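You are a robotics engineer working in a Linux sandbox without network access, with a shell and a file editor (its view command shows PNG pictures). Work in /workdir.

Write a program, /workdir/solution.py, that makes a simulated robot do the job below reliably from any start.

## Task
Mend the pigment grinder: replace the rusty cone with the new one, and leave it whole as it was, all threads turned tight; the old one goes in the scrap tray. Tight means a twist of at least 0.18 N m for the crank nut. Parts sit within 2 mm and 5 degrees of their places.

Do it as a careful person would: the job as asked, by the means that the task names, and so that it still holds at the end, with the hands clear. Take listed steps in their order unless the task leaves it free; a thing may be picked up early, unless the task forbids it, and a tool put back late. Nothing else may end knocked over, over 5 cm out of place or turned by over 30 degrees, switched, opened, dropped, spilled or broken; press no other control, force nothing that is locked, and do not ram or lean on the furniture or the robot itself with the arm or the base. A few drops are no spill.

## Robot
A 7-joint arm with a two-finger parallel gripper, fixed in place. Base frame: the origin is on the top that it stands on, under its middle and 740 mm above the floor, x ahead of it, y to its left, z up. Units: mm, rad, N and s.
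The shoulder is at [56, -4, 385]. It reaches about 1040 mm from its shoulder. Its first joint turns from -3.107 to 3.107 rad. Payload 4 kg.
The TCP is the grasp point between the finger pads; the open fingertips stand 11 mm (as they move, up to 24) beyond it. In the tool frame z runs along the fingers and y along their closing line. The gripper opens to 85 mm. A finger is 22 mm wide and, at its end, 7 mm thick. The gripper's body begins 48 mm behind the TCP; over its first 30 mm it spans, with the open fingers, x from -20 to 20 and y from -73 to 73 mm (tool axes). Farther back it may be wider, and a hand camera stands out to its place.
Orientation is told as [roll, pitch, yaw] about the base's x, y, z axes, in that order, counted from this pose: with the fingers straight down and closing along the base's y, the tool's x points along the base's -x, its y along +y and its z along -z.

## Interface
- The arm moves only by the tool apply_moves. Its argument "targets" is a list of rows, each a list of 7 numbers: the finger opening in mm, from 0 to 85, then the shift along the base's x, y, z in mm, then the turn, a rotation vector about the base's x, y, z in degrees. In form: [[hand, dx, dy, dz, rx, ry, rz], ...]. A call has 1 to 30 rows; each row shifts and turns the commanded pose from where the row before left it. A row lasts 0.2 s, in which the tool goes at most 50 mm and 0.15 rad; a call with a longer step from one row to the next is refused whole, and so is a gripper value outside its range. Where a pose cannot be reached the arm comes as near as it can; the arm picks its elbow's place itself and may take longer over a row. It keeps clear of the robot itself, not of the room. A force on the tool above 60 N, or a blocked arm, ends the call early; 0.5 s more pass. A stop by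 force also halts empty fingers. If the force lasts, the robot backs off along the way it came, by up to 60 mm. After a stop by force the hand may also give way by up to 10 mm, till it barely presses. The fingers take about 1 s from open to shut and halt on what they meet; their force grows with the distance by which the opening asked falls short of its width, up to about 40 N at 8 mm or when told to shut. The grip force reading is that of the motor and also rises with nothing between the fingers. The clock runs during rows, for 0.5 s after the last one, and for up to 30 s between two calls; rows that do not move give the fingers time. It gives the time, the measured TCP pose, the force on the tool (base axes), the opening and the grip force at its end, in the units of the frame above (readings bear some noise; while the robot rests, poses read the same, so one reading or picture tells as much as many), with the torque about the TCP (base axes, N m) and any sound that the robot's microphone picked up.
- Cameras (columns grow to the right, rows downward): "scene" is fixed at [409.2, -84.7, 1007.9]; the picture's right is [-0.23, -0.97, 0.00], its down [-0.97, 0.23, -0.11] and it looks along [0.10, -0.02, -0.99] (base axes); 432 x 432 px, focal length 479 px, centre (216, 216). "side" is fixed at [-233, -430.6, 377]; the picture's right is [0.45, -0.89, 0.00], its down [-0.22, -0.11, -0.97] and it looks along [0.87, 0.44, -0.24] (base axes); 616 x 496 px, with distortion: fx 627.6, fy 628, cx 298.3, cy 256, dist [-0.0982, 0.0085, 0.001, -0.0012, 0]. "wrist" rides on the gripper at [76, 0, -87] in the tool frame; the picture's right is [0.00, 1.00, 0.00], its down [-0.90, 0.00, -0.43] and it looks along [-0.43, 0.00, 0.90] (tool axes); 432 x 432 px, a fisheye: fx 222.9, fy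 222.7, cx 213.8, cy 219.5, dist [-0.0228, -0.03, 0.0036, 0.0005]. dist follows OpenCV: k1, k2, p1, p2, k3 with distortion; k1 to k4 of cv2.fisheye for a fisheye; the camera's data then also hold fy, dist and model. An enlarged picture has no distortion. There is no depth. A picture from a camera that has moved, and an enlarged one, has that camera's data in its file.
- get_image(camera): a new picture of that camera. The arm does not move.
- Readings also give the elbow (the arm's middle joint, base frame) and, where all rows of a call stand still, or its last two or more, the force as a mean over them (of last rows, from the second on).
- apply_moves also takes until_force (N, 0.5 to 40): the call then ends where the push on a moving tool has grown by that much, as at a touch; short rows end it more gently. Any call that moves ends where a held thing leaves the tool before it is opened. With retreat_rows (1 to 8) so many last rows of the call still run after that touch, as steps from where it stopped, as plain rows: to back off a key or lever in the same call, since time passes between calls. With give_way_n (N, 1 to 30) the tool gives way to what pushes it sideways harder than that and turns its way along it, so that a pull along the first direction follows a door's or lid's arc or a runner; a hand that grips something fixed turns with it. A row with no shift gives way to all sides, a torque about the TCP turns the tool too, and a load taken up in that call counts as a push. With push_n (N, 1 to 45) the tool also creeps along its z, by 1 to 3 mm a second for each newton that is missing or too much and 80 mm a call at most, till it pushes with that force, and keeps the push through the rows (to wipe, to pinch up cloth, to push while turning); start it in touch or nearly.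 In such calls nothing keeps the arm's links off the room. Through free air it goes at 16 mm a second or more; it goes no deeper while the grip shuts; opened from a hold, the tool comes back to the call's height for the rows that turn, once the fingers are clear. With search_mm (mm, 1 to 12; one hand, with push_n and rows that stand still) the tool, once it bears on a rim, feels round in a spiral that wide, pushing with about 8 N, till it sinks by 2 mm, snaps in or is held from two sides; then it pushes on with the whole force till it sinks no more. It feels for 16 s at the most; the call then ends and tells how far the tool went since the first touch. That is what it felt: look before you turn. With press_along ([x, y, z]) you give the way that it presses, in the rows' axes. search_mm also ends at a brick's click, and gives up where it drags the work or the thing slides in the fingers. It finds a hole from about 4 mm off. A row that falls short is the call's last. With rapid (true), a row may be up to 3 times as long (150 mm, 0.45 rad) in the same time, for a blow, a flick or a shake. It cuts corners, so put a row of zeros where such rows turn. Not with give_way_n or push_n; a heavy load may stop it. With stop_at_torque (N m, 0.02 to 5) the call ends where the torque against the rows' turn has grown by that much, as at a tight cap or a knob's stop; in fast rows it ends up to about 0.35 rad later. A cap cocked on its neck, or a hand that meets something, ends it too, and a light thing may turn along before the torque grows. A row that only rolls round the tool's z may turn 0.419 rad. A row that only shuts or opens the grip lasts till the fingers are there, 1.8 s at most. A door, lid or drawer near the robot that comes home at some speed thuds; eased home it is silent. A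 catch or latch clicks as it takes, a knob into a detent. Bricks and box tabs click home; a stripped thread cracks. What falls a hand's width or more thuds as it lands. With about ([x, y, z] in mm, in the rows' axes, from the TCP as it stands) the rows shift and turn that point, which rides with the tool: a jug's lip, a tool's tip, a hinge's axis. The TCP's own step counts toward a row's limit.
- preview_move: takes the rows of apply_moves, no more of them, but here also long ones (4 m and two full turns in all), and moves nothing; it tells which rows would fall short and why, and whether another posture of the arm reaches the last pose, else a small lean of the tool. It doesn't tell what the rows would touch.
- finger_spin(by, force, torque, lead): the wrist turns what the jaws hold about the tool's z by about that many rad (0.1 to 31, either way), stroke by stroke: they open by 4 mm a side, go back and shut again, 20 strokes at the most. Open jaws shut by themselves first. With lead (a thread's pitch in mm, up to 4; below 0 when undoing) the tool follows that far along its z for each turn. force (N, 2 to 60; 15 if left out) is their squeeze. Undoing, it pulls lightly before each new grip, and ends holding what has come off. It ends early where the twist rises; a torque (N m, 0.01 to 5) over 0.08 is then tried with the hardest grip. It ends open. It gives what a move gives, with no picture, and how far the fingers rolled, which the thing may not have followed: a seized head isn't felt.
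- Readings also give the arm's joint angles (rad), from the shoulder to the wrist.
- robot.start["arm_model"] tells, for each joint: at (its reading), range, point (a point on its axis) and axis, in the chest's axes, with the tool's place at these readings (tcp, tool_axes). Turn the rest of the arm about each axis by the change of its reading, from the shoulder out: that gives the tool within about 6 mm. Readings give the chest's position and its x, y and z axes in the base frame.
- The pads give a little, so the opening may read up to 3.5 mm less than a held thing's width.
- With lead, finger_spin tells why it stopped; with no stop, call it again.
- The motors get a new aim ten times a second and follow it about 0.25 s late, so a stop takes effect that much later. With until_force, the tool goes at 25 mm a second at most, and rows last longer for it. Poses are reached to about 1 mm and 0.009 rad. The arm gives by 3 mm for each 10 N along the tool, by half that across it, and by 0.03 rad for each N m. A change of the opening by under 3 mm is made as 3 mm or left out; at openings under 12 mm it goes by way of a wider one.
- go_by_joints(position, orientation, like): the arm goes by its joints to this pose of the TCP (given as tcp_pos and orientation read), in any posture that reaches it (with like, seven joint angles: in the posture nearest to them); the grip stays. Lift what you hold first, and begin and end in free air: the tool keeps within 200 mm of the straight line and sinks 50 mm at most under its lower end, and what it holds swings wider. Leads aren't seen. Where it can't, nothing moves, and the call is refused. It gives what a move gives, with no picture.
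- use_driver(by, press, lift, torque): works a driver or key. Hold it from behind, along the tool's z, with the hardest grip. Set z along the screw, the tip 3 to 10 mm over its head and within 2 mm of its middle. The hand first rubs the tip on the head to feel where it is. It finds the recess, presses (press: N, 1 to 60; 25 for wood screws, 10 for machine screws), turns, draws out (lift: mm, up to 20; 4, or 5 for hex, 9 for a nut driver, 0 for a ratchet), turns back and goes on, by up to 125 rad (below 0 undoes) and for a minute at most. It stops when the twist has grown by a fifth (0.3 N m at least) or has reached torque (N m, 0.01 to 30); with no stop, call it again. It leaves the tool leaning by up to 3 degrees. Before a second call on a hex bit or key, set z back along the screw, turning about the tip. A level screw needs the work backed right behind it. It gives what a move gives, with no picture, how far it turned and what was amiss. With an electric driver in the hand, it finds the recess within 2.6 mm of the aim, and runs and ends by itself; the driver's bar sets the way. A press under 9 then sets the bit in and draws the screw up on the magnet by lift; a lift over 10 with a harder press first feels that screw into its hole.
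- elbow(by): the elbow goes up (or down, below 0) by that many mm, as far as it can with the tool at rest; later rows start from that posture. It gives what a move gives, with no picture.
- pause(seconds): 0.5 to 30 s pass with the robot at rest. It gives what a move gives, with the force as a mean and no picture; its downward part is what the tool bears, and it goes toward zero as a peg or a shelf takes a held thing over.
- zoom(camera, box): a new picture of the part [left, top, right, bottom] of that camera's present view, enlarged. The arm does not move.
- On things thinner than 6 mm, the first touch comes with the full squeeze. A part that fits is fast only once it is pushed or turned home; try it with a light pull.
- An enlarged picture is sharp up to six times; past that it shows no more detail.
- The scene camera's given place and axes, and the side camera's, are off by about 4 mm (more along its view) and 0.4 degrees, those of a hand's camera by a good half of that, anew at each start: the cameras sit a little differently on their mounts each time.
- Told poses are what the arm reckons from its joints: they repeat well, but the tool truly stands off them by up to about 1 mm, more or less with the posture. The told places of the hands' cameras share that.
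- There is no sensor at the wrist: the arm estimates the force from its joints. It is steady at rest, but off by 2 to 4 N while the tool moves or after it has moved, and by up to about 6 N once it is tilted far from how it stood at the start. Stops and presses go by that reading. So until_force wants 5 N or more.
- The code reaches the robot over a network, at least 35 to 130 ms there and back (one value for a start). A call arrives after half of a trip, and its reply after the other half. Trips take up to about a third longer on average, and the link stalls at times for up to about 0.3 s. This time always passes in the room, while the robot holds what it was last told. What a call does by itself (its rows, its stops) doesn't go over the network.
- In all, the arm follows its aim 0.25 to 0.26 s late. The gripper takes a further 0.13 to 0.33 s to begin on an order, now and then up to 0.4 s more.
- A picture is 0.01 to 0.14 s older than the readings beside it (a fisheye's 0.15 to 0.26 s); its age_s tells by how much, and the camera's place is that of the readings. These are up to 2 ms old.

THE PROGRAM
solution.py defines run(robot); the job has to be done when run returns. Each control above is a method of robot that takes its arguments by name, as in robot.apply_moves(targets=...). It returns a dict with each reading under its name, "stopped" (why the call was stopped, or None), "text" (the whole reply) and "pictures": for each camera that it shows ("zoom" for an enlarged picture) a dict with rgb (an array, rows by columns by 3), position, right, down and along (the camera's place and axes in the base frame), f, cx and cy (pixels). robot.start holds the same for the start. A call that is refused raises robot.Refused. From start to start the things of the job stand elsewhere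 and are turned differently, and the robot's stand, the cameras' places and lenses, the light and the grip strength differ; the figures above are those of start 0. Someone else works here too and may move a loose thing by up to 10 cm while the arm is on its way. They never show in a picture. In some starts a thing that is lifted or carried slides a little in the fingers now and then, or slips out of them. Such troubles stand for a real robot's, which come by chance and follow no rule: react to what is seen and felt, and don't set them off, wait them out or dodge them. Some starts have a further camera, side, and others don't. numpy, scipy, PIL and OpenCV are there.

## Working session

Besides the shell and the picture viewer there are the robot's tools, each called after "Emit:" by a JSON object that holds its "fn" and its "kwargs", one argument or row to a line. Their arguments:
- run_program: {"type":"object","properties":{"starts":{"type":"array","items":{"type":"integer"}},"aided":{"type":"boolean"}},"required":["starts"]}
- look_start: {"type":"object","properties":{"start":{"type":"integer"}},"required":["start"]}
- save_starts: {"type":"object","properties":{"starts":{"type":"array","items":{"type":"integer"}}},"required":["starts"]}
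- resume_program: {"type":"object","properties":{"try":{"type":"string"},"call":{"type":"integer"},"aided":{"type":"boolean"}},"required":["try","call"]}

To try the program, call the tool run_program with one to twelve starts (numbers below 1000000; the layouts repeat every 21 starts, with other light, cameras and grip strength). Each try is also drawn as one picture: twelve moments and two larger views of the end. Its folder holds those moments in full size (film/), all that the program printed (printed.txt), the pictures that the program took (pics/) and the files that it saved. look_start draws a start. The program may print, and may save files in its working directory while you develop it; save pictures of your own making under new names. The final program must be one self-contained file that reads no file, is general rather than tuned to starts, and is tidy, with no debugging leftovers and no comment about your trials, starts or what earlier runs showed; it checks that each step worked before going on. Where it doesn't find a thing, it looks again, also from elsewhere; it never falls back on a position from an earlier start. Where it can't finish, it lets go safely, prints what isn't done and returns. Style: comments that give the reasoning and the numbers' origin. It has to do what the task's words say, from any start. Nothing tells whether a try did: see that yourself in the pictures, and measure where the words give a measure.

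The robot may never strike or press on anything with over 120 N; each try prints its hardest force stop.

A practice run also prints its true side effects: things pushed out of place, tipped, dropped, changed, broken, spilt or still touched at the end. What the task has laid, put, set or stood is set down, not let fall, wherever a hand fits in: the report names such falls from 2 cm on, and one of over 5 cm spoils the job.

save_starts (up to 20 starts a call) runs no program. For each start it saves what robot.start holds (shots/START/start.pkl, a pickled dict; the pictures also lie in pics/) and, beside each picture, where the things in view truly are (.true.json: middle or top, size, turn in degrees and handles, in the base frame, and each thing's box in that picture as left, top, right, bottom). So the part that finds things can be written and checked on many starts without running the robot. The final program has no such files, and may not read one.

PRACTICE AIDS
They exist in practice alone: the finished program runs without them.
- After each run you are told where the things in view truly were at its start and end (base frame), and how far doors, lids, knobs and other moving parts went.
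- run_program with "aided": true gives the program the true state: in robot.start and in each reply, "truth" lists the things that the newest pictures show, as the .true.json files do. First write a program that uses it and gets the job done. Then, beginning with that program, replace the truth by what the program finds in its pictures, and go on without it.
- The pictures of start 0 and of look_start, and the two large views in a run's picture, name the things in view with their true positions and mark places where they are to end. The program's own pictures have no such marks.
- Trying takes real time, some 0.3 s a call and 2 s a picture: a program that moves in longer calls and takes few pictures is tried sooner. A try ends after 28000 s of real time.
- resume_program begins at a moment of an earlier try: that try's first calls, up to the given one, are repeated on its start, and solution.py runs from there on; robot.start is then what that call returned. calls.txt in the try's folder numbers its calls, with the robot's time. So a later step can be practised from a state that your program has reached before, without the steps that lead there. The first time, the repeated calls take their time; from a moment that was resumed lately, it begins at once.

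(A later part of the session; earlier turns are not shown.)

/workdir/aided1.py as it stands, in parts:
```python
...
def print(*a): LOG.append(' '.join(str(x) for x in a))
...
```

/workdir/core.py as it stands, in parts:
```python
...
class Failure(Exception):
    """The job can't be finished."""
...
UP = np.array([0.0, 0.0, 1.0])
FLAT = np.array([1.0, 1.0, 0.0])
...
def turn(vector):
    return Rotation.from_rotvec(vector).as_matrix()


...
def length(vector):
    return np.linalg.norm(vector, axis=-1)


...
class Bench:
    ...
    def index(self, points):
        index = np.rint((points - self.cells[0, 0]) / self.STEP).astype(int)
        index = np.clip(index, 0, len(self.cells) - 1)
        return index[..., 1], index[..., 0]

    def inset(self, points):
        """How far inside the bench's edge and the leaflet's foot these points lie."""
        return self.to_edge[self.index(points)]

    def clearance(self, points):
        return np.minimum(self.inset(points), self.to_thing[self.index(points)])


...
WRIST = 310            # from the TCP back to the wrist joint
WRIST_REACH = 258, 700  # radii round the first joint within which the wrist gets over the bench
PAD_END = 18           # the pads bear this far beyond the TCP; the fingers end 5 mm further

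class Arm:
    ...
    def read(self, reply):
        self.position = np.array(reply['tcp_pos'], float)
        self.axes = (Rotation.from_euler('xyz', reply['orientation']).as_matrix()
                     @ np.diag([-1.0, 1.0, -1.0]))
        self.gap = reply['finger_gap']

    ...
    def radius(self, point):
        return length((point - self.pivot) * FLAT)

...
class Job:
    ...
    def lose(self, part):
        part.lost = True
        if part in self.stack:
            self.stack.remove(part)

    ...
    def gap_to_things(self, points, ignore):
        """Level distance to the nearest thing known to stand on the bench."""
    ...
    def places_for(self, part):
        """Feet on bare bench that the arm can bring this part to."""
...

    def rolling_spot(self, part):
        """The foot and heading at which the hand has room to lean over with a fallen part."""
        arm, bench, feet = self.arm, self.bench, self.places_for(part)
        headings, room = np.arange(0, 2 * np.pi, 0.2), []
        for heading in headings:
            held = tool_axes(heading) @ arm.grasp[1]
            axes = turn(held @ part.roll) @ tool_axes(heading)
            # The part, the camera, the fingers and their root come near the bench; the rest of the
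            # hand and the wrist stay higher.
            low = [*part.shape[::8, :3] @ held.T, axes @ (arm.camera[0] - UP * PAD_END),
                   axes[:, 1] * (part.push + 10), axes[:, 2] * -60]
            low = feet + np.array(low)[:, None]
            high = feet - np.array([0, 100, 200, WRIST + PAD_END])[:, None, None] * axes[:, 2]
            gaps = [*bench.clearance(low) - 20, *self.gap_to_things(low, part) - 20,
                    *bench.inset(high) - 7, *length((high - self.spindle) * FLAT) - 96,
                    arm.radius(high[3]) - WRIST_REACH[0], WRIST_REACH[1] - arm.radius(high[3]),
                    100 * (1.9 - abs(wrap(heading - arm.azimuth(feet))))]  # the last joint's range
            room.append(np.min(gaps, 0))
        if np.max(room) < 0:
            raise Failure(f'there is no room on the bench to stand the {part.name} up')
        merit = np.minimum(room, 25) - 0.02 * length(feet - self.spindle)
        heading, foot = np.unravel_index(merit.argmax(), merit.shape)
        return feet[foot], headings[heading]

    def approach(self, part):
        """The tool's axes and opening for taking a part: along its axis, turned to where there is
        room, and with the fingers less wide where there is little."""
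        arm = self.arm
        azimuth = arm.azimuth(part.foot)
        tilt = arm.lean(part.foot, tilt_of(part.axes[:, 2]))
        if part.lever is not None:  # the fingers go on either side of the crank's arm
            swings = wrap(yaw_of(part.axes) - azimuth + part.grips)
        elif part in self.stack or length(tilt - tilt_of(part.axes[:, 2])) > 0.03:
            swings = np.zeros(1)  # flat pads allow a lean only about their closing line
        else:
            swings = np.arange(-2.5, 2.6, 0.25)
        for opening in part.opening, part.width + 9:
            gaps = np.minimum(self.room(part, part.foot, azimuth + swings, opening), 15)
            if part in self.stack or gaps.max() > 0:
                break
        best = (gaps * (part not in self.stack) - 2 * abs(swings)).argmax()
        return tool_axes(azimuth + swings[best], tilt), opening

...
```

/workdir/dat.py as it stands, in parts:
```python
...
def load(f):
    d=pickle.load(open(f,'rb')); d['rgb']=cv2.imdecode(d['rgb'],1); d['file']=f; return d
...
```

Emit:
{"fn": "run_program", "kwargs": {
  "starts": [1,2,4,7,9,12],
  "aided": true
}}

```text
start 1: the program ran to its end; ended at 944 s after 450 calls; force stops 0; side effects: none; picture: runs/041_start1/film.png
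truly, at the start (base frame, mm): pigment grinder middle [459.0, -146.0, 65.0], turned 31.0 degrees; new cone middle [226.0, -43.0, 25.0], turned 154.0 degrees; grinder hopper middle [459.0, -146.0, 68.0], turned 31.0 degrees; hopper cover middle [459.0, -146.0, 95.0], turned 31.0 degrees; grinder crank middle [484.0, -131.0, 121.0], turned 31.0 degrees; crank nut middle [459.0, -146.0, 128.0], turned 31.0 degrees; scrap top [666.0, -54.0, 4.0], turned 8.0 degrees; letter r block middle [150.0, -182.0, 12.0], turned -14.0 degrees
truly, at the end (base frame, mm): pigment grinder middle [459.0, -146.0, 65.0], turned 31.0 degrees; new cone middle [459.0, -146.0, 63.0], turned -153.0 degrees; grinder hopper middle [460.0, -146.0, 68.0], turned -134.0 degrees; hopper cover middle [519.0, -26.0, 11.0], turned 48.0 degrees; grinder crank middle [608.0, -193.0, 15.0], turned -20.0 degrees; crank nut middle [336.0, -39.0, 9.0], turned 68.0 degrees; rusty cone middle [667.0, -55.0, 21.0], turned 107.0 degrees; scrap top [666.0, -54.0, 4.0], turned 8.0 degrees; grinder leaflet middle [415.0, 132.0, 133.0], turned -1.0 degrees; scrap tray middle [666.0, -54.0, 13.0], turned 8.0 degrees; spares board middle [184.0, -34.0, 9.0], turned 12.0 degrees; letter r block middle [150.0, -182.0, 12.0], turned -14.0 degrees
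truly, parts that move: white flat box right back ear turns from 90 (shut) to 0 (open) degrees: 0 at the start, 0 to 0 on the way, 0 at the end; white flat box right lid wing turns from 90 (shut) to 0 (open) degrees: 0 at the start, 0 to 0 on the way, 0 at the end; white flat box right side turns from 90 (shut) to 0 (open) degrees: 0 at the start, 0 to 0 on the way, 0 at the end; white flat box right front ear turns from 90 (shut) to 0 (open) degrees: -0 at the start, -0 to -0 on the way, -0 at the end; white flat box back wall turns from 90 (shut) to 0 (open) degrees: -0 at the start, -0 to -0 on the way, -0 at the end; white flat box lid turns from 90 (shut) to 0 (open) degrees: 0 at the start, 0 to 0 on the way, 0 at the end; white flat box front wall turns from 90 (shut) to 0 (open) degrees: -0 at the start, -0 to -0 on the way, -0 at the end; white flat box wall top turns from 90 (shut) to 0 (open) degrees: -0 at the start, -0 to -0 on the way, -0 at the end
| hop laid t90 -> t0 | hop laid t90 -> t0 | rus laid t0 -> t0 | new laid t0 -> t0
mishaps: [' MOVED grinder hopper (722.00 118.00 45.00) 141.00 -> (714.0', ' MOVED grinder leaflet (423.00 132.00 133.00) 0.00 -> (419.0', ' MOVED grinder leaflet (419.00 132.00 133.00) 0.00 -> (416.0', ' MOVED grinder hopper (276.00 -173.00 36.00) 109.00 -> (292.', ' Mishap the hopper had fallen over', ' MOVED grinder hopper (723.00 118.00 46.00) -178.00 -> (698.']

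start 2: the program ran to its end; ended at 1489 s after 469 calls; force stops 0; side effects: none; picture: runs/041_start2/film.png
truly, at the start (base frame, mm): pigment grinder middle [236.0, 490.0, 65.0], turned 128.0 degrees; new cone middle [153.0, 269.0, 23.0], turned 107.0 degrees; grinder hopper middle [236.0, 490.0, 68.0], turned 128.0 degrees; hopper cover middle [236.0, 490.0, 95.0], turned 128.0 degrees; grinder crank middle [218.0, 513.0, 121.0], turned 128.0 degrees; crank nut middle [236.0, 490.0, 128.0], turned 128.0 degrees; scrap top [149.0, 738.0, 4.0], turned 88.0 degrees; grinder leaflet middle [-32.0, 460.0, 133.0], turned 90.0 degrees; letter r block middle [282.0, 200.0, 12.0], turned 76.0 degrees; spares board middle [124.0, 223.0, 9.0], turned 86.0 degrees; scrap tray middle [149.0, 738.0, 13.0], turned 88.0 degrees
truly, at the end (base frame, mm): pigment grinder middle [235.0, 490.0, 65.0], turned 128.0 degrees; new cone middle [153.0, 269.0, 23.0], turned 107.0 degrees; grinder hopper middle [291.0, 280.0, 27.0], turned -109.0 degrees; hopper cover middle [128.0, 381.0, 11.0], turned 138.0 degrees; grinder crank middle [131.0, 596.0, 15.0], turned 83.0 degrees; crank nut middle [276.0, 609.0, 9.0], turned 138.0 degrees; rusty cone middle [235.0, 490.0, 63.0], turned 128.0 degrees; scrap top [149.0, 738.0, 4.0], turned 88.0 degrees; letter r block middle [282.0, 200.0, 12.0], turned 76.0 degrees; spares board middle [124.0, 223.0, 9.0], turned 86.0 degrees; grinder leaflet middle [-32.0, 460.0, 133.0], turned 90.0 degrees
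truly, parts that move: white flat box right back ear turns from 90 (shut) to 0 (open) degrees: 0 at the start, 0 to 0 on the way, 0 at the end; white flat box right side turns from 90 (shut) to 0 (open) degrees: 0 at the start, 0 to 0 on the way, 0 at the end; white flat box right lid wing turns from 90 (shut) to 0 (open) degrees: 0 at the start, 0 to 0 on the way, 0 at the end; white flat box back wall turns from 90 (shut) to 0 (open) degrees: -0 at the start, -0 to -0 on the way, -0 at the end; white flat box right front ear turns from 90 (shut) to 0 (open) degrees: -0 at the start, -0 to -0 on the way, -0 at the end; white flat box front wall turns from 90 (shut) to 0 (open) degrees: -0 at the start, -0 to -0 on the way, -0 at the end; white flat box inner wall turns from 90 (shut) to 0 (open) degrees: -0 at the start, -0 to -0 on the way, -0 at the end; white flat box lid turns from 90 (shut) to 0 (open) degrees: 0 at the start, 0 to 0 on the way, 0 at the end
| hop laid t90 -> t0 | hop laid t90 FAIL the fingers didn't close on the hopper
mishaps: [' MOVED grinder hopper (265.00 339.00 47.00) 178.00 -> (260.0', ' MOVED grinder hopper (260.00 316.00 28.00) -167.00 -> (271.', ' MOVED grinder hopper (274.00 305.00 35.00) -165.00 -> (257.', ' Mishap the hopper had fallen over', ' MOVED grinder hopper (264.00 337.00 47.00) -144.00 -> (253.', ' MOVED grinder hopper (279.00 300.00 36.00) -60.00 -> (294.0']

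start 4: the program ran to its end; ended at 1136 s after 345 calls; force stops 0; side effects: none; picture: runs/041_start4/film.png
truly, at the start (base frame, mm): pigment grinder middle [467.0, -96.0, 65.0], turned 20.0 degrees; new cone middle [255.0, -72.0, 22.0], turned -33.0 degrees; grinder hopper middle [467.0, -96.0, 68.0], turned 20.0 degrees; hopper cover middle [467.0, -96.0, 95.0], turned 20.0 degrees; grinder crank middle [494.0, -86.0, 121.0], turned 20.0 degrees; crank nut middle [467.0, -96.0, 128.0], turned 20.0 degrees; scrap top [664.0, -56.0, 4.0], turned -18.0 degrees; letter r block middle [150.0, -182.0, 12.0], turned -14.0 degrees
truly, at the end (base frame, mm): pigment grinder middle [467.0, -96.0, 65.0], turned 20.0 degrees; new cone middle [255.0, -72.0, 22.0], turned -33.0 degrees; grinder hopper middle [557.0, 107.0, 30.0], turned 77.0 degrees; hopper cover middle [694.0, -185.0, 11.0], turned 6.0 degrees; grinder crank middle [718.0, 88.0, 15.0], turned 7.0 degrees; crank nut middle [567.0, -174.0, 9.0], turned 25.0 degrees; rusty cone middle [467.0, -96.0, 63.0], turned 20.0 degrees; scrap top [664.0, -56.0, 4.0], turned -18.0 degrees; grinder leaflet middle [401.0, 136.0, 133.0], turned 0.0 degrees; scrap tray middle [664.0, -56.0, 13.0], turned -18.0 degrees; etching paper middle [260.0, 370.0, 110.0], its own corners [[355.0, 295.0, 110.0], [355.0, 445.0, 110.0], [165.0, 445.0, 110.0], [165.0, 295.0, 110.0]], 100% lying open
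| hop laid t90 FAIL the hopper is nowhere to be seen in a way that it can be taken
mishaps: [' Mishap the cover slipped out of the fingers', ' MOVED grinder hopper (265.00 -188.00 43.00) -73.00 -> (279.', ' MOVED grinder leaflet (409.00 134.00 133.00) 0.00 -> (412.0', ' Mishap the arm was blocked', ' MOVED grinder leaflet (411.00 136.00 133.00) 0.00 -> (401.0', ' Mishap the hopper slipped out of the fingers']

start 7: the program ran to its end; ended at 921 s after 450 calls; force stops 0; side effects: none; picture: runs/041_start7/film.png
truly, at the start (base frame, mm): pigment grinder middle [487.0, -92.0, 65.0], turned -20.0 degrees; new cone middle [242.0, -45.0, 25.0], turned -151.0 degrees; grinder hopper middle [487.0, -92.0, 68.0], turned -20.0 degrees; hopper cover middle [487.0, -92.0, 95.0], turned -20.0 degrees; grinder crank middle [514.0, -102.0, 121.0], turned -20.0 degrees; crank nut middle [487.0, -92.0, 128.0], turned -20.0 degrees; scrap top [678.0, -1.0, 4.0], turned 15.0 degrees; letter r block middle [150.0, -182.0, 12.0], turned -14.0 degrees
truly, at the end (base frame, mm): pigment grinder middle [487.0, -92.0, 65.0], turned -20.0 degrees; new cone middle [401.0, 1.0, 17.0], turned -57.0 degrees; grinder hopper middle [356.0, -158.0, 22.0], turned -77.0 degrees; hopper cover middle [571.0, -183.0, 11.0], turned -28.0 degrees; grinder crank middle [726.0, -171.0, 15.0], turned -14.0 degrees; crank nut middle [638.0, -164.0, 9.0], turned -12.0 degrees; rusty cone middle [678.0, -1.0, 21.0], turned 22.0 degrees; scrap top [678.0, -1.0, 4.0], turned 15.0 degrees; grinder leaflet middle [377.0, 138.0, 133.0], turned 0.0 degrees; spares board middle [198.0, -31.0, 9.0], turned 13.0 degrees; scrap tray middle [678.0, -1.0, 13.0], turned 15.0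 degrees; letter r block middle [150.0, -182.0, 12.0], turned -14.0 degrees; etching paper middle [260.0, 370.0, 110.0], its own corners [[355.0, 295.0, 110.0], [355.0, 445.0, 110.0], [165.0, 445.0, 110.0], [165.0, 295.0, 110.0]], 100% lying open
truly, parts that move: white flat box right back ear turns from 90 (shut) to 0 (open) degrees: 0 at the start, 0 to 0 on the way, 0 at the end; white flat box right lid wing turns from 90 (shut) to 0 (open) degrees: 0 at the start, 0 to 0 on the way, 0 at the end; white flat box right side turns from 90 (shut) to 0 (open) degrees: 0 at the start, 0 to 0 on the way, 0 at the end; watercolour tin lid turns from 0 (shut) to 112 (open) degrees: 112 at the start, 112 to 112 on the way, 112 at the end
| hop laid t90 -> t0 | hop laid t90 -> t0 | rus laid t0 -> t0 | new laid t0 -> t0 FAIL the new cone isn't where it was
mishaps: [' MOVED grinder hopper (372.00 -35.00 45.00) 26.00 -> (352.00', ' MOVED grinder hopper (312.00 -185.00 35.00) -1.00 -> (345.0', ' Mishap the hopper had fallen over', ' MOVED grinder hopper (373.00 -34.00 47.00) -39.00 -> (357.0', ' MOVED grinder hopper (312.00 -184.00 36.00) -86.00 -> (335.', ' Mishap the hopper had fallen over']

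start 9: the program ran to its end; ended at 585 s after 318 calls; force stops 0; side effects: none; picture: runs/041_start9/film.png
truly, at the start (base frame, mm): pigment grinder middle [353.0, 379.0, 65.0], turned 50.0 degrees; new cone middle [174.0, 240.0, 25.0], turned -136.0 degrees; grinder hopper middle [353.0, 379.0, 68.0], turned 50.0 degrees; hopper cover middle [353.0, 379.0, 95.0], turned 50.0 degrees; grinder crank middle [372.0, 401.0, 121.0], turned 50.0 degrees; crank nut middle [353.0, 379.0, 128.0], turned 50.0 degrees; scrap top [435.0, 499.0, 4.0], turned 54.0 degrees; etching paper middle [-113.0, 552.0, 110.0], its own corners [[7.0, 566.0, 110.0], [-99.0, 672.0, 110.0], [-233.0, 537.0, 110.0], [-127.0, 431.0, 110.0]], 100% lying open; grinder leaflet middle [143.0, 476.0, 133.0], turned 45.0 degrees; etching paper middle [-247.0, 686.0, 110.0], its own corners [[-127.0, 700.0, 110.0], [-233.0, 806.0, 110.0], [-368.0, 672.0, 110.0], [-262.0, 566.0, 110.0]], 100% lying open; paper box middle [-250.0, 528.0, 30.0], turned 135.0 degrees; proof book middle [-339.0, 354.0, 120.0], turned 143.0 degrees
truly, at the end (base frame, mm): pigment grinder middle [353.0, 379.0, 65.0], turned 50.0 degrees; new cone middle [174.0, 240.0, 25.0], turned -136.0 degrees; grinder hopper middle [359.0, 247.0, 22.0], turned 1.0 degrees; hopper cover middle [227.0, 343.0, 11.0], turned 62.0 degrees; grinder crank middle [501.0, 387.0, 15.0], turned 42.0 degrees; crank nut middle [569.0, 456.0, 9.0], turned 55.0 degrees; rusty cone middle [353.0, 379.0, 63.0], turned 50.0 degrees; scrap top [435.0, 499.0, 4.0], turned 54.0 degrees; letter r block middle [199.0, 83.0, 12.0], turned 31.0 degrees; spares board middle [134.0, 239.0, 9.0], turned 33.0 degrees;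 grinder leaflet middle [143.0, 476.0, 133.0], turned 45.0 degrees; scrap tray middle [435.0, 499.0, 13.0], turned 54.0 degrees
truly, parts that move: white flat box right back ear turns from 90 (shut) to 0 (open) degrees: 0 at the start, 0 to 0 on the way, 0 at the end; white flat box right lid wing turns from 90 (shut) to 0 (open) degrees: 0 at the start, 0 to 0 on the way, 0 at the end; white flat box right side turns from 90 (shut) to 0 (open) degrees: 0 at the start, 0 to 0 on the way, 0 at the end; white flat box right front ear turns from 90 (shut) to 0 (open) degrees: -0 at the start, -0 to -0 on the way, -0 at the end; watercolour tin lid turns from 0 (shut) to 112 (open) degrees: 112 at the start, 112 to 112 on the way, 112 at the end
| hop laid t90 -> t0 | nolay the hopper isn't where it was FAIL the hopper isn't where it was
mishaps: [' MOVED grinder hopper (332.00 248.00 45.00) -10.00 -> (309.0', ' MOVED grinder hopper (340.00 234.00 35.00) -7.00 -> (359.00', ' Mishap the hopper had fallen over', " Mishap the hopper isn't where it was", " Mishap the hopper isn't where it was", " Mishap the hopper isn't where it was"]

start 12: the program ran to its end; ended at 899 s after 446 calls; force stops 0; side effects: none; picture: runs/041_start12/film.png
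truly, at the start (base frame, mm): pigment grinder middle [224.0, 481.0, 65.0], turned 135.0 degrees; new cone middle [177.0, 274.0, 23.0], turned -125.0 degrees; grinder hopper middle [224.0, 481.0, 68.0], turned 135.0 degrees; hopper cover middle [224.0, 481.0, 95.0], turned 135.0 degrees; grinder crank middle [203.0, 502.0, 121.0], turned 135.0 degrees; crank nut middle [224.0, 481.0, 128.0], turned 135.0 degrees; scrap top [154.0, 738.0, 4.0], turned 79.0 degrees; letter r block middle [282.0, 200.0, 12.0], turned 76.0 degrees; spares board middle [136.0, 227.0, 9.0], turned 95.0 degrees
truly, at the end (base frame, mm): pigment grinder middle [224.0, 481.0, 65.0], turned 135.0 degrees; new cone middle [122.0, 381.0, 17.0], turned -71.0 degrees; grinder hopper middle [255.0, 608.0, 22.0], turned 107.0 degrees; hopper cover middle [289.0, 282.0, 11.0], turned 118.0 degrees; grinder crank middle [132.0, 594.0, 15.0], turned 84.0 degrees; crank nut middle [269.0, 348.0, 9.0], turned 142.0 degrees; rusty cone middle [154.0, 735.0, 21.0], turned -120.0 degrees; scrap top [154.0, 738.0, 4.0], turned 79.0 degrees; grinder leaflet middle [-54.0, 440.0, 133.0], turned 95.0 degrees; spares board middle [136.0, 227.0, 9.0], turned 95.0 degrees
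| hop laid t90 -> t0 | hop laid t90 -> t0 | rus laid t0 -> t0 | new laid t0 -> t0 FAIL the new cone isn't where it was
mishaps: [' MOVED grinder leaflet (-31.00 450.00 133.00) 89.00 -> (-39.', ' MOVED grinder leaflet (-39.00 441.00 133.00) 91.00 -> (-41.', ' MOVED grinder hopper (265.00 608.00 46.00) 62.00 -> (244.00', ' MOVED grinder leaflet (-41.00 437.00 133.00) 92.00 -> (-54.', ' MOVED grinder hopper (125.00 404.00 37.00) 168.00 -> (121.0', ' Mishap the hopper had fallen over']
```

```bash
cd /workdir; cp core_v5.py solution.py; for s in 9 7 12; do echo == $s; grep -n "isn't where" -B9 runs/041_start$s/log.txt | head -24 | cut -c1-210; done
```

```text
== 9
118-  548 sight hopper True v70 0.86 [359.9 246.9 0.5] R(0.0,0.0,y-0.0) err[0.9 -0.1 0.5] ttilt 0 tyaw 1.0
119-  550 .c273 21 until_f=12 (354.30 240.40 151.60) F (0.10 1.10 0.80) tz 0.10 gap 80.50 out of reach, approached as far as the arm can: row 4 (row 4: joint 6, 7 at its end (1 is at the shoulder); sh
120-  550 sight hopper True v71 0.85 [359.8 246.8 0.5] R(0.0,0.0,y-0.0) err[0.8 -0.2 0.5] ttilt 0 tyaw 1.0
121-  551 > park hopper
122-  553  .c277 4  (353.30 241.50 185.70) F (0.00 0.90 -1.10) tz 0.00 gap 80.50 out of reach, approached as far as the arm can: row 1 (row 1: joint 6, 7 at its end (1 is at the shoulder); sh
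123-  554  .c278 4  (353.70 241.00 165.60) F (-1.40 0.80 0.00) tz 0.12 gap 80.50 out of reach, approached as far as the arm can: row 1 (row 1: joint 6, 7 at its end (1 is at the shoulder); sh
124-  554  sight hopper True v72 0.86 [359.9 246.8 0.5] R(0.0,0.0,y-0.0) err[0.9 -0.2 0.5] ttilt 0 tyaw 1.0
125-  555  .c280 21 until_f=12 (354.30 240.40 151.80) F (-1.30 0.10 0.40) tz 0.08 gap 80.50 out of reach, approached as far as the arm can: row 4 (row 4: joint 6, 7 at its end (1 is at the shoulder); sh
126-  555  sight hopper True v73 0.86 [359.5 246.9 0.5] R(0.0,0.0,y-0.0) err[0.5 -0.1 0.5] ttilt 0 tyaw 1.0
127:  557  !! Mishap the hopper isn't where it was
128-  557 > park hopper
129-  558  .c284 4  (353.00 241.10 185.80) F (-0.20 0.60 -0.30) tz 0.05 gap 80.50 out of reach, approached as far as the arm can: row 1 (row 1: joint 6, 7 at its end (1 is at the shoulder); sh
130-  559  .c285 4  (353.40 241.60 165.30) F (-0.80 0.00 0.10) tz 0.28 gap 80.50 out of reach, approached as far as the arm can: row 1 (row 1: joint 6, 7 at its end (1 is at the shoulder); sh
131-  559  sight hopper True v74 0.87 [359.8 247.0 0.5] R(0.0,0.0,y-0.0) err[0.8 -0.0 0.5] ttilt 0 tyaw 1.0
132-  561  .c287 21 until_f=12 (353.90 240.80 151.90) F (-0.70 0.80 0.70) tz -0.05 gap 80.50 out of reach, approached as far as the arm can: row 4 (row 4: joint 6, 7 at its end (1 is at the shoulder); sh
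133-  561  sight hopper True v75 0.86 [359.8 246.9 0.5] R(0.0,0.0,y-0.0) err[0.8 -0.1 0.5] ttilt 0 tyaw 1.0
134:  562  !! Mishap the hopper isn't where it was
135-  562 > park hopper
136-  564  .c291 4  (351.90 240.90 184.90) F (-0.70 1.10 -0.10) tz 0.01 gap 80.50 out of reach, approached as far as the arm can: row 1 (row 1: joint 6, 7 at its end (1 is at the shoulder); sh
137-  564  .c292 4  (353.10 241.40 166.00) F (-0.20 0.10 1.40) tz 0.11 gap 80.50 out of reach, approached as far as the arm can: row 1 (row 1: joint 6, 7 at its end (1 is at the shoulder); sh
138-  564  sight hopper True v76 0.86 [359.9 247.1 0.5] R(0.0,0.0,y-0.0) err[0.9 0.1 0.5] ttilt 0 tyaw 1.0
139-  566  .c294 21 until_f=12 (353.50 240.00 151.80) F (-0.10 1.10 -0.10) tz 0.09 gap 80.50 out of reach, approached as far as the arm can: row 4 (row 4: joint 6, 7 at its end (1 is at the shoulder); sh
140-  566  sight hopper True v77 0.86 [360.2 246.9 0.5] R(0.0,0.0,y-0.0) err[1.2 -0.1 0.5] ttilt 0 tyaw 1.0
141:  568  !! Mishap the hopper isn't where it was
== 7
173-  854  measure new cone True v110 0.74 [401.1 0.4 -0.3] R(0.0,0.0,y-0.0) err[0.1 -0.6 -0.3] ttilt 0 tyaw -57.0
174-  854 > fit new cone
175-  858  sight_grinder True v111 0.50 0.55 [487.3 -90.6 0.0] err[0.3 1.4 -0.0]
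176-  862  .c399 11  (412.30 -17.30 184.90) F (-0.10 -0.70 -0.10) tz -0.10 gap 46.50 out of reach, approached as far as the arm can: row 9 (row 9: joint 6, 7 at its end (1 is at the shoulder); sh
177-  862  .c400 5  (407.10 -13.00 154.50) F (-0.80 -1.10 -0.10) tz -0.02 gap 46.50 out of reach, approached as far as the arm can: row 2 (row 2: joint 6, 7 at its end (1 is at the shoulder); sh
178-  862  sight new cone True v112 0.71 [401.3 1.2 -0.3] R(0.0,0.0,y-0.0) err[0.3 0.2 -0.3] ttilt 0 tyaw -57.0
179-  865  .c402 21 until_f=12 (404.20 -10.60 136.70) F (0.30 -1.00 0.60) tz -0.07 gap 46.50 out of reach, approached as far as the arm can: row 5 (row 5: joint 6, 7 at its end (1 is at the shoulder); sh | the 
180-  865  sight new cone True v113 0.73 [401.0 0.9 -0.3] R(0.0,0.0,y-0.0) err[0.0 -0.1 -0.3] ttilt 0 tyaw -57.0
181-  866  .c404 1  (403.50 -10.90 165.50) F (-0.50 -0.90 -1.00) tz -0.27 gap 46.50 the forearm leant on something, up to 6 N
182:  866  !! Mishap the new cone isn't where it was
183-  866 > fit new cone
184-  869  sight_grinder True v114 0.63 0.63 [487.2 -91.7 0.0] err[0.2 0.3 -0.0]
185-  872  .c408 11  (412.30 -16.30 183.80) F (-1.00 -1.40 0.40) tz -0.03 gap 46.50 out of reach, approached as far as the arm can: row 9 (row 9: joint 6, 7 at its end (1 is at the shoulder); sh
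186-  873  .c409 5  (406.80 -12.60 154.20) F (0.60 -1.80 0.40) tz 0.07 gap 46.50 out of reach, approached as far as the arm can: row 2 (row 2: joint 6, 7 at its end (1 is at the shoulder); sh
187-  873  sight new cone True v115 0.74 [400.9 1.1 -0.3] R(0.0,0.0,y-0.0) err[-0.1 0.1 -0.3] ttilt 0 tyaw -57.0
188-  875  .c411 21 until_f=12 (404.30 -9.80 135.90) F (0.00 -2.20 0.00) tz -0.05 gap 46.50 out of reach, approached as far as the arm can: row 5 (row 5: joint 6, 7 at its end (1 is at the shoulder); sh | the f
189-  875  sight new cone True v116 0.73 [401.0 1.2 -0.3] R(0.0,0.0,y-0.0) err[-0.0 0.2 -0.3] ttilt 0 tyaw -57.0
190-  876  .c413 1  (403.30 -11.20 165.00) F (0.60 -2.40 -1.80) tz -0.13 gap 46.50 the forearm leant on something, up to 8 N
191:  876  !! Mishap the new cone isn't where it was
192-  876 > fit new cone
193-  880  sight_grinder True v117 0.75 0.77 [486.4 -91.9 0.0] err[-0.6 0.1 -0.0]
194-  883  .c417 11  (411.60 -17.20 184.00) F (-0.40 -2.30 0.80) tz -0.10 gap 46.50 out of reach, approached as far as the arm can: row 9 (row 9: joint 6, 7 at its end (1 is at the shoulder); sh
195-  884  .c418 5  (408.70 -14.20 164.60) F (-0.50 -2.00 0.70) tz -0.05 gap 46.50 out of reach, approached as far as the arm can: row 1 (row 1: joint 6, 7 at its end (1 is at the shoulder); sh
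196-  884  sight new cone True v118 0.72 [400.6 1.0 -0.3] R(0.0,0.0,y-0.0) err[-0.4 0.0 -0.3] ttilt 0 tyaw -57.0
== 12
186-  862 > fit new cone
187-  865  .c393 4  (118.80 330.80 339.90) F (0.40 -0.50 2.00) tz -0.11 gap 46.10 out of reach, approached as far as the arm can: row 1 (row 1: the arm would meet the robot's body; short by 36
188-  866  .c394 7  (118.80 330.80 339.90) F (0.40 -0.40 1.90) tz -0.10 gap 46.10 out of reach, approached as far as the arm can: row 1 (row 1: the arm would meet the robot's body; short by 42
189-  866  sight_grinder True v108 0.84 0.97 [224.7 481.5 0.0] err[0.7 0.5 -0.0]
190-  867  .c396 3  (118.80 330.80 339.90) F (0.40 -0.40 1.90) tz -0.11 gap 46.10 out of reach, approached as far as the arm can: row 1 (row 1: the arm would meet the robot's body; short by 18
191-  868  .c397 8  (118.80 330.80 339.90) F (0.40 -0.50 1.90) tz -0.10 gap 46.10 out of reach, approached as far as the arm can: row 1 (row 1: the arm would meet the robot's body; short by 43
192-  868  sight new cone True v109 0.54 [123.0 381.1 -2.2] R(-1.7,-1.8,y-0.3) err[1.0 0.1 -2.2] ttilt 0 tyaw -71.0
193-  869  .c399 30 until_f=12 (118.80 330.80 339.90) F (0.40 -0.50 1.90) tz -0.11 gap 46.10 out of reach, approached as far as the arm can: row 1 (row 1: the arm would meet the robot's body; short by 5.
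194-  869  sight new cone True v110 0.54 [122.9 381.1 -2.2] R(-1.7,-1.8,y-0.3) err[0.9 0.1 -2.2] ttilt 0 tyaw -71.0
195:  870  !! Mishap the new cone isn't where it was
196-  870 > fit new cone
197-  871  .c402 4  (120.50 335.70 369.90) F (-1.30 -1.40 0.90) tz -0.09 gap 46.10 out of reach, approached as far as the arm can: row 1 (row 1: the arm would meet the robot's body; short by 31
198-  872  .c403 8  (120.50 335.50 369.90) F (-1.30 -1.50 0.90) tz -0.09 gap 46.10 out of reach, approached as far as the arm can: row 1 (row 1: the arm would meet the robot's body; short by 38
199-  872  sight_grinder True v111 0.87 0.96 [224.8 481.6 0.0] err[0.8 0.6 -0.0]
200-  873  .c405 2  (120.50 335.50 369.90) F (-1.50 -1.40 1.00) tz -0.10 gap 46.10 out of reach, approached as far as the arm can: row 1 (row 1: the arm would meet the robot's body; short by 24
201-  874  .c406 9  (120.70 335.40 368.70) F (-1.70 -0.50 2.20) tz -0.03 gap 46.10 out of reach, approached as far as the arm can: row 1 (row 1: the arm would meet the robot's body; short by 39
202-  874  sight new cone True v112 0.54 [123.1 381.5 -2.2] R(-1.7,-1.8,y-0.3) err[1.1 0.5 -2.2] ttilt 0 tyaw -71.0
203-  875  .c408 30 until_f=12 (120.80 335.50 368.80) F (-1.70 -0.50 2.20) tz -0.04 gap 46.10 out of reach, approached as far as the arm can: row 1 (row 1: the arm would meet the robot's body; short by 5.
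204-  875  sight new cone True v113 0.55 [123.0 381.4 -2.2] R(-1.7,-1.8,y-0.3) err[1.0 0.4 -2.2] ttilt 0 tyaw -71.0
205:  876  !! Mishap the new cone isn't where it was
206-  876 > fit new cone
207-  876  .c411 4  (121.00 339.40 398.90) F (-1.50 0.40 0.90) tz -0.06 gap 46.10 out of reach, approached as far as the arm can: row 1 (row 1: the arm would meet the robot's body; short by 32
208-  877  .c412 8  (121.80 339.50 397.60) F (-1.00 0.10 1.70) tz -0.07 gap 46.10 out of reach, approached as far as the arm can: row 1 (row 1: the arm would meet the robot's body; short by 41
209-  877  sight_grinder True v114 0.89 0.95 [224.9 481.5 0.0] err[0.9 0.5 -0.0]
```

```bash
cd /workdir; for s in 1 4 12; do echo == $s; grep -n "MOVED grinder leaflet" -B4 -A1 runs/041_start$s/log.txt | head -24 | cut -c1-210; done; grep -h faces_chamfer runs/041_*/log.txt
```

```text
== 1
69-  254 .c163 18 until_f=15 (459.50 -145.70 181.90) F (-0.90 -1.40 -2.60) tz -0.13 gap 55.70 
70-  254 rolling_spot ([729.3 135.8 0.0] 1.20) 57.29 x.k 0.94 [-0.4 -1.1 0.0]
71-  265 .c168 6 until_f=7 (713.10 95.60 55.90) F (-1.70 0.10 -1.10) tz -0.25 gap 55.70 
72-  266 !! MOVED grinder hopper (722.00 118.00 45.00) 141.00 -> (714.00 99.00 28.00) 156.00 90
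73:  266 !! MOVED grinder leaflet (423.00 132.00 133.00) 0.00 -> (419.00 132.00 133.00) 0.00 0
74:  267 !! MOVED grinder leaflet (419.00 132.00 133.00) 0.00 -> (416.00 131.00 133.00) -1.00 0
75-  274 LAID {'name': 'grinder hopper', 'centre': [714.0, 99.0, 28.0], 'size': [56.0, 56.0, 44.0], 'yaw': 156.0, 'tilt': 90, 'foot_top_z': [-11.0, 67.0]}
== 4
94-  457   faces_chamfer True v60 [278.2 -170.0 27.9]
95-  459  > roll_over hopper
96-  459   rolling_spot ([292.1 -192.5 0.0] 4.20) -79.70 x.k -1.00 [0.0 0.8 0.0]
97-  469   .c231 7  (307.20 -166.00 71.90) F (1.10 2.30 -4.10) tz 0.15 gap 54.70 the forearm leant on something, up to 13 N
98:  472   !! MOVED grinder leaflet (409.00 134.00 133.00) 0.00 -> (412.00 136.00 133.00) 0.00 0
99-  472   .c232 7 until_f=7 (313.00 -159.20 49.30) F (-1.80 1.70 -4.20) tz 0.31 gap 54.70 the forearm leant on something, up to 71 N | hardest press of base, trunk or arm so far: 70 N | stopped in row 7: the a
--
138-  746  .c275 19  (-9.60 -248.30 381.10) F (-1.70 1.20 -2.40) tz -0.12 gap 54.70 hardest press of base, trunk or arm so far: 70 N
139-  761  .c277 24  (607.50 -137.50 380.80) F (-0.20 1.70 -2.30) tz -0.02 gap 54.70 hardest press of base, trunk or arm so far: 70 N
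140-  773  .c279 6  (647.50 17.60 380.40) F (0.00 1.20 -3.60) tz -0.18 gap 54.70 hardest press of base, trunk or arm so far: 70 N
141-  784  .c281 6  (688.90 -118.10 380.80) F (-0.50 2.10 -2.30) tz -0.13 gap 54.70 hardest press of base, trunk or arm so far: 70 N
142:  796  !! MOVED grinder leaflet (411.00 136.00 133.00) 0.00 -> (401.00 136.00 133.00) 0.00 0
143-  796  .c283 9  (660.90 165.50 381.00) F (-1.10 2.50 0.10) tz -0.10 gap 44.90 heard: thud | hardest press of base, trunk or arm so far: 70 N | stopped in row 9: the held thing left the tool
== 12
67-  254 sight hopper True v36 0.60 [224.4 480.9 46.0] R(0.0,0.0,y0.0) err[0.4 -0.1 0.0] ttilt 0 tyaw 135.0
68-  254 hold hopper [-1.0 0.3 47.6] gap 56.20
69-  258 .c163 18 until_f=15 (225.30 481.60 182.60) F (-0.30 -0.80 -2.50) tz -0.27 gap 56.20 
70-  259 rolling_spot ([284.7 600.9 0.0] 6.00) -85.73 x.k 0.33 [1.1 -0.4 -0.0]
71:  267 !! MOVED grinder leaflet (-31.00 450.00 133.00) 89.00 -> (-39.00 441.00 133.00) 91.00 0
72-  267 .c167 9  (243.40 614.20 80.00) F (-0.90 -0.10 -0.50) tz 0.01 gap 56.20 the wrist leant on something, up to 13 N
73:  269 !! MOVED grinder leaflet (-39.00 441.00 133.00) 91.00 -> (-41.00 437.00 133.00) 92.00 0
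74-  269 .c168 6 until_f=7 (242.90 614.10 57.10) F (-2.10 0.50 -0.50) tz 0.15 gap 56.20 
75-  270 !! MOVED grinder hopper (265.00 608.00 46.00) 62.00 -> (244.00 611.00 28.00) 78.00 90
76:  272 !! MOVED grinder leaflet (-41.00 437.00 133.00) 92.00 -> (-54.00 440.00 133.00) 95.00 0
77-  272 .c170 2  (203.90 624.30 76.20) F (0.10 -0.50 0.30) tz -0.03 gap 80.30 out of reach, approached as far as the arm can: row 2 (row 2: joint 4 at its end (1 is at the shoulder); short | the forearm leant 
  436   faces_chamfer False v52 [714.2 98.4 27.9]
  689   faces_chamfer False v75 [698.2 103.9 27.9]
  427   faces_chamfer False v51 [245.0 611.0 27.9]
  676   faces_chamfer True v73 [246.4 615.0 27.9]
  428   faces_chamfer False v51 [271.9 317.9 27.9]
  660   faces_chamfer False v73 [255.9 314.5 27.9]
  829   faces_chamfer False v87 [295.5 284.0 27.9]
  996   faces_chamfer False v100 [291.2 278.8 27.9]
 1323   faces_chamfer False v127 [293.9 281.6 27.9]
  457   faces_chamfer True v60 [278.2 -170.0 27.9]
  435   faces_chamfer False v52 [351.6 -45.3 27.9]
  688   faces_chamfer False v75 [356.9 -48.5 27.9]
  484   faces_chamfer False v56 [309.2 233.1 27.9]
```

```bash
cd /workdir; grep -n "LAID" runs/041_start2/log.txt | cut -c1-100; awk '/LAID/{n++} n>=2' runs/041_start2/log.txt | head -48 | cut -c1-190; python - <<'E'
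import pickle,numpy as np
s=pickle.load(open('shots/0/start.pkl','rb')); m=s['arm_model']
for k in m: print(k,m[k])
print(list(s.keys()))
E
```

```text
74:  274 LAID {'name': 'grinder hopper', 'centre': [271.0, 319.0, 28.0], 'size': [56.0, 56.0, 44.0],
100:  490 LAID {'name': 'grinder hopper', 'centre': [253.0, 313.0, 27.0], 'size': [56.0, 56.0, 44.0]
  490 LAID {'name': 'grinder hopper', 'centre': [253.0, 313.0, 27.0], 'size': [56.0, 56.0, 44.0], 'yaw': -169.0, 'tilt': 90, 'foot_top_z': [-5.0, 60.0]}
  490 > find hopper
  508  .c246 5  (231.10 313.40 340.20) F (0.40 0.10 -1.30) tz 0.17 gap 80.40 out of reach, approached as far as the arm can: row 1 (row 1: the arm would meet the robot's body; short by 40
  548  .c252 12  (222.40 321.70 339.20) F (-0.50 -0.70 -1.70) tz -0.08 gap 80.40 out of reach, approached as far as the arm can: row 5 (row 5: the arm would meet the robot's body; short by 1
  560  .c254 6  (221.30 320.60 339.60) F (-0.30 -0.10 -1.70) tz -0.11 gap 80.40 out of reach, approached as far as the arm can: row 1 (row 1: the arm would meet the robot's body; short by 34
  618  .c262 17  (241.90 398.40 339.80) F (-0.20 1.40 -1.30) tz 0.08 gap 80.40 out of reach, approached as far as the arm can: row 9 (row 9: the arm would meet the robot's body; short by 34
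  640  .c266 5  (-117.20 614.50 339.50) F (1.00 1.00 -2.00) tz 0.07 gap 80.40 out of reach, approached as far as the arm can: row 2 (row 2: the arm would meet the robot's body; short by 20
  640  fallen  v60 0.82 ([252.7 313.4 0.0] R(0.0,0.0,y100.5) [-0.0 -0.8 -0.0] 20.94) ((253.00 313.00 27.00) 90)
  652  .c268 16  (113.00 485.80 340.10) F (0.00 1.60 0.00) tz 0.00 gap 80.40 out of reach, approached as far as the arm can: row 7 (row 7: the arm would meet the robot's body; short by 17
  652  fallen  v72 0.79 ([255.9 314.5 0.0] R(0.0,0.0,y-80.8) [-0.0 -0.8 -0.0] 20.94) ((253.00 313.00 27.00) 90)
  652  > take_fallen hopper
  654   .c270 6  (112.60 486.20 339.70) F (0.00 1.80 0.00) tz 0.00 gap 65.60 out of reach, approached as far as the arm can: row 1 (row 1: the arm would meet the robot's body; short by 41
  659   .c272 11 until_f=12 (256.40 314.50 39.20) F (-0.80 0.80 -1.00) tz -0.12 gap 65.60 
  660   hold hopper [0.1 -1.0 40.3] gap 54.80
  660   faces_chamfer False v73 [255.9 314.5 27.9]
  663  > roll_over hopper
  663   rolling_spot ([290.1 291.2 0.0] 2.20) 74.36 x.k -0.97 [-0.0 -0.8 -0.0]
  669   .c278 7  (275.70 304.20 76.80) F (0.80 0.10 -3.30) tz 0.03 gap 54.80 out of reach, approached as far as the arm can: row 5 (row 5: the arm would meet the robot's body; short by 2.
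  671   .c279 8 until_f=7 (274.50 304.00 46.60) F (-1.40 0.50 -2.30) tz 0.12 gap 54.80 
  672   !! MOVED grinder hopper (279.00 300.00 36.00) -60.00 -> (294.00 284.00 28.00) -146.00 90
  673   .c281 1 until_f=12 (274.60 305.00 46.70) F (-1.40 0.30 -0.90) tz 0.06 gap 70.40 
  676  !! Mishap the hopper had fallen over
  676 > find hopper
  718  .c291 11  (298.10 248.00 339.80) F (-0.40 -1.50 -1.80) tz -0.10 gap 70.40 out of reach, approached as far as the arm can: row 4 (row 4: the arm would meet the robot's body; short by 1
  730  .c293 6  (207.90 248.80 339.20) F (0.00 0.00 -1.30) tz 0.00 gap 70.40 out of reach, approached as far as the arm can: row 3 (row 3: joint 5 at its end (1 is at the shoulder); short
  741  .c295 8  (196.00 292.80 339.10) F (-0.60 -0.50 -1.20) tz -0.10 gap 70.40 out of reach, approached as far as the arm can: row 2 (row 2: the arm would meet the robot's body; short by 21
  753  .c297 7  (73.00 283.60 338.60) F (0.50 0.00 -0.20) tz 0.00 gap 70.40 out of reach, approached as far as the arm can: row 4 (row 4: the arm would meet the robot's body; short by 31
  764  .c300 11  (75.10 293.70 340.00) F (-0.80 -0.40 -1.70) tz -0.12 gap 70.40 out of reach, approached as far as the arm can: row 1 (row 1: the arm would meet the robot's body; short by 28
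  775  .c302 10  (75.10 293.70 340.00) F (-0.90 -0.50 -1.70) tz -0.12 gap 70.40 out of reach, approached as far as the arm can: row 1 (row 1: the arm would meet the robot's body; short by 40
  786  .c304 10  (75.00 293.70 340.00) F (-0.90 -0.40 -1.70) tz -0.12 gap 70.40 out of reach, approached as far as the arm can: row 1 (row 1: the arm would meet the robot's body; short by 43
  796  .c306 11  (75.10 293.70 340.00) F (-1.00 -0.50 -1.60) tz -0.12 gap 70.40 out of reach, approached as far as the arm can: row 1 (row 1: the arm would meet the robot's body; short by 39
  807  .c308 12  (75.10 293.70 340.00) F (-0.80 -0.50 -1.60) tz -0.12 gap 70.40 out of reach, approached as far as the arm can: row 1 (row 1: the arm would meet the robot's body; short by 37
  807  fallen  v74 0.87 ([296.4 283.8 0.0] R(0.0,0.0,y123.1) [-0.0 -0.8 -0.0] 20.94) ((294.00 284.00 28.00) 90)
  819  fallen  v86 0.82 ([295.5 284.0 0.0] R(0.0,0.0,y124.7) [-0.0 -0.8 -0.0] 20.94) ((294.00 284.00 28.00) 90)
  819  > take_fallen hopper
  828   .c314 11 until_f=12 (295.60 284.40 39.50) F (-0.30 0.10 -0.30) tz 0.23 gap 70.40 
  829   hold hopper [-0.1 0.1 39.7] gap 55.20
  829   faces_chamfer False v87 [295.5 284.0 27.9]
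  831  > roll_over hopper
  831   rolling_spot ([284.1 285.2 0.0] 2.40) 85.66 x.k 1.00 [0.0 0.8 0.0]
  838   .c320 7  (268.60 300.80 74.60) F (-0.70 0.10 -3.30) tz 0.08 gap 55.20 out of reach, approached as far as the arm can: row 6 (row 6: the arm would meet the robot's body; short by 5.
  841   .c321 8 until_f=7 (267.60 300.90 45.90) F (-0.90 0.60 -2.10) tz 0.06 gap 55.20 
  842   !! MOVED grinder hopper (272.00 296.00 36.00) -57.00 -> (290.00 279.00 28.00) -132.00 90
  842   .c323 1 until_f=12 (267.60 300.90 45.90) F (-0.90 0.40 -0.20) tz 0.08 gap 70.40 
  846  !! Mishap the hopper had fallen over
  846 > find hopper
  876  .c331 10  (281.10 251.20 339.60) F (0.20 -0.80 -0.70) tz -0.06 gap 70.40 out of reach, approached as far as the arm can: row 4 (row 4: the arm would meet the robot's body; short by 21
  888  .c333 7  (161.00 268.00 339.30) F (0.70 -0.40 -0.50) tz -0.22 gap 70.40 out of reach, approached as far as the arm can: row 4 (row 4: joint 5 at its end (1 is at the shoulder); short
at [-0.80215, 0.26704, 0.08395, 1.75964, -0.02461, 1.11614, -2.24694]
range [[-3.05433, 3.05433], [-2.19911, 2.19911], [-3.05433, 3.05433], [0.03491, 2.53073], [-3.05433, 3.05433], [-2.04204, 2.04204], [-3.05433, 3.05433]]
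point [[60.0, 0.0, -128.3], [56.1, -3.7, 0.0], [90.2, -48.1, 203.0], [133.7, -83.9, 405.7], [255.9, -225.8, 314.0], [315.6, -299.9, 267.5], [315.7, -299.8, 100.0]]
axis [[0.0, 0.0, 1.0], [0.7188, 0.6952, 0.0], [-0.1835, 0.1897, -0.9645], [0.7725, 0.6346, -0.0221], [-0.5627, 0.7002, 0.4394], [0.7795, 0.6264, 0.0], [0.0002, -0.0002, 1.0]]
slides [False, False, False, False, False, False, False]
tcp [315.7, -299.7, -42.0]
tool_axes [[-1.0, -0.0007, 0.0002], [-0.0007, 1.0, 0.0002], [-0.0002, 0.0002, -1.0]]
['stopped', 'text', 'clock', 'tcp_pos', 'orientation', 'force', 'wrist_torque', 'finger_gap', 'grip_force', 'joint angles', 'elbow', 'chest position', 'chest axes', 'pictures', 'arm_model']
```

```bash
cd /workdir; python - <<'E'
s=open('core.py').read()
def rep(a,b):
    global s
    assert s.count(a)==1,(s.count(a),a)
    s=s.replace(a,b)
a=s.index("    def rolling_spot(self, part):"); b=s.index("    def approach(self, part):")
s=s[:a]+'''    def rolling_spot(self, part):
        """The foot and heading at which the hand has room to lean over with a fallen part. It leans
        in the arm's own plane: a lean to the side swings the elbow out, low over the bench."""
        arm, bench, feet = self.arm, self.bench, self.places_for(part)
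        azimuth = arm.azimuth(feet)
        planes = turn(azimuth[:, None] * UP)
        swings, room = (0, HALF_TURN), []
        for swing in swings:
            held = tool_axes(swing) @ arm.grasp[1]
            axes = turn(held @ part.roll) @ tool_axes(swing)
            # The part, the camera, the fingers and their knuckles come near the bench; the rest of
            # the hand and the wrist stay higher.
            hand = [arm.camera[0] - UP * PAD_END, (0, part.push + 10, 0), (0, 40, -60), (0, -40, -60)]
            low = np.vstack([part.shape[::8, :3] @ held.T, hand @ axes.T])
            high = np.outer([0, 100, 200, WRIST + PAD_END], -axes[:, 2])
            low, high = (feet + np.einsum('fij,pj->pfi', planes, points) for points in (low, high))
            gaps = [*bench.clearance(low) - 20, *self.gap_to_things(low, part) - 20,
                    *bench.inset(high) - 7, *length((high - self.spindle) * FLAT) - 96,
                    arm.radius(high[3]) - WRIST_REACH[0], WRIST_REACH[1] - arm.radius(high[3])]
            room.append(np.min(gaps, 0))
        if np.max(room) < 0:
            raise Failure(f'there is no room on the bench to stand the {part.name} up')
        merit = np.minimum(room, 25) - 0.02 * length(feet - self.spindle) - np.c_[swings,].T
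        swing, foot = np.unravel_index(merit.argmax(), merit.shape)
        self._room=np.max(room,1)
        return feet[foot], azimuth[foot] + swings[swing]

'''+s[b:]
rep("PAD_END = 18 ","HALF_TURN = 3.0        # the last joint stops at 3.05\nPAD_END = 18 ")
open('core.py','w').write(s)
E
ls runs | tr '\n' ' '; cat > q17.py <<'E'
import glob,pickle,sys,numpy as np
src=open('core.py').read()+open('tail.py').read(); G={'__name__':'x'}; exec(src,G)
st=pickle.load(open('shots/0/start.pkl','rb'))
class R: start=st
def load(run,k):
    f=glob.glob(f'{run}/state_{k}_call*.txt'); return G['_load'](R,open(f[0]).read()) if f else None
tool_axes=G['tool_axes']
if __name__=='__main__':
  for run in sys.argv[1:]:
    row=[]
    for name,k in (('crank',3),('hopper',5),('rusty',5),('new',6),('hopper',7),('crank',9)):
        j=load(run,k)
        if j is None: continue
        p=getattr(j,name); j.lose(p); f=G['fallen_poses'](p)[3 if name=='crank' else 0]; r=[]
        for g in f.grips:
            j.arm.grasp=(np.zeros(3),tool_axes(g).T); j._room=[-99,-99]
            try: j.rolling_spot(f)
            except G['Failure']: pass
            r.append('%d/%d'%tuple(j._room))
        row.append('%s %s'%(name[:3],','.join(r)))
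    print(run[5:],' | '.join(row))
E
ls -d runs/*/state_9* | cut -d/ -f2 | tr '\n' ' '
```

```text
002_start0 003_start0 004_start0 005_start0 006_start0 007_start0 008_start0 008_start2 009_start1 009_start11 009_start13 009_start3 009_start5 009_start6 009_start8 009_start9 010_start0 010_start3 010_start6 010_start8 011_start3 011_start6 011_start8 012_start0 012_start1 012_start10 012_start12 012_start13 012_start17 012_start19 012_start2 012_start3 012_start4 012_start5 012_start7 013_start13 014_start13 015_start13 016_start0 016_start10 016_start13 016_start19 016_start3 016_start4 016_start5 016_start6 017_start0 017_start13 017_start19 017_start3 017_start5 017_start6 018_start0 018_start1 018_start10 018_start11 018_start12 018_start14 018_start15 018_start2 018_start4 018_start7 018_start8 018_start9 019_start8 020_start8 021_start24 021_start26 021_start27 021_start28 021_start29 021_start32 021_start33 021_start34 021_start37 021_start38 021_start39 021_start40 022_start42 022_start43 022_start46 022_start48 022_start51 022_start52 022_start54 022_start55 022_start56 022_start57 022_start60 022_start61 023_start54 024_start54 025_start54 026_start54 027_start20 027_start63 027_start64 027_start65 027_start66 027_start67 027_start68 027_start69 027_start70 027_start71 027_start72 027_start73 028_start43 029_start43 030_start43 031_start43 032_start46 033_start0 034_start13 035_start0 036_start13 037_start0 038_start0 039_start20 039_start43 039_start69 040_start69 041_start1 041_start12 041_start2 041_start4 041_start7 041_start9 021_start24 021_start26 021_start27 021_start28 021_start29 021_start32 021_start33 021_start34 021_start37 021_start38 021_start39 021_start40 022_start42 022_start46 022_start48 022_start51 022_start52 022_start54 022_start55 022_start56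 022_start57 022_start60 022_start61 026_start54 039_start20 039_start43 041_start1 041_start12 041_start7 
```

```bash
cd /workdir; python q17.py runs/021_* runs/022_start{42,46,48,51,52,55,56,57,60,61} runs/039_start20 2>&1 | tail -30
```

```text
Traceback (most recent call last):
  File "/workdir/q17.py", line 17, in <module>
    try: j.rolling_spot(f)
         ~~~~~~~~~~~~~~^^^
  File "<string>", line 1595, in w
  File "<string>", line 1127, in rolling_spot
ValueError: operands could not be broadcast together with shapes (2,2842) (1,2) 
```

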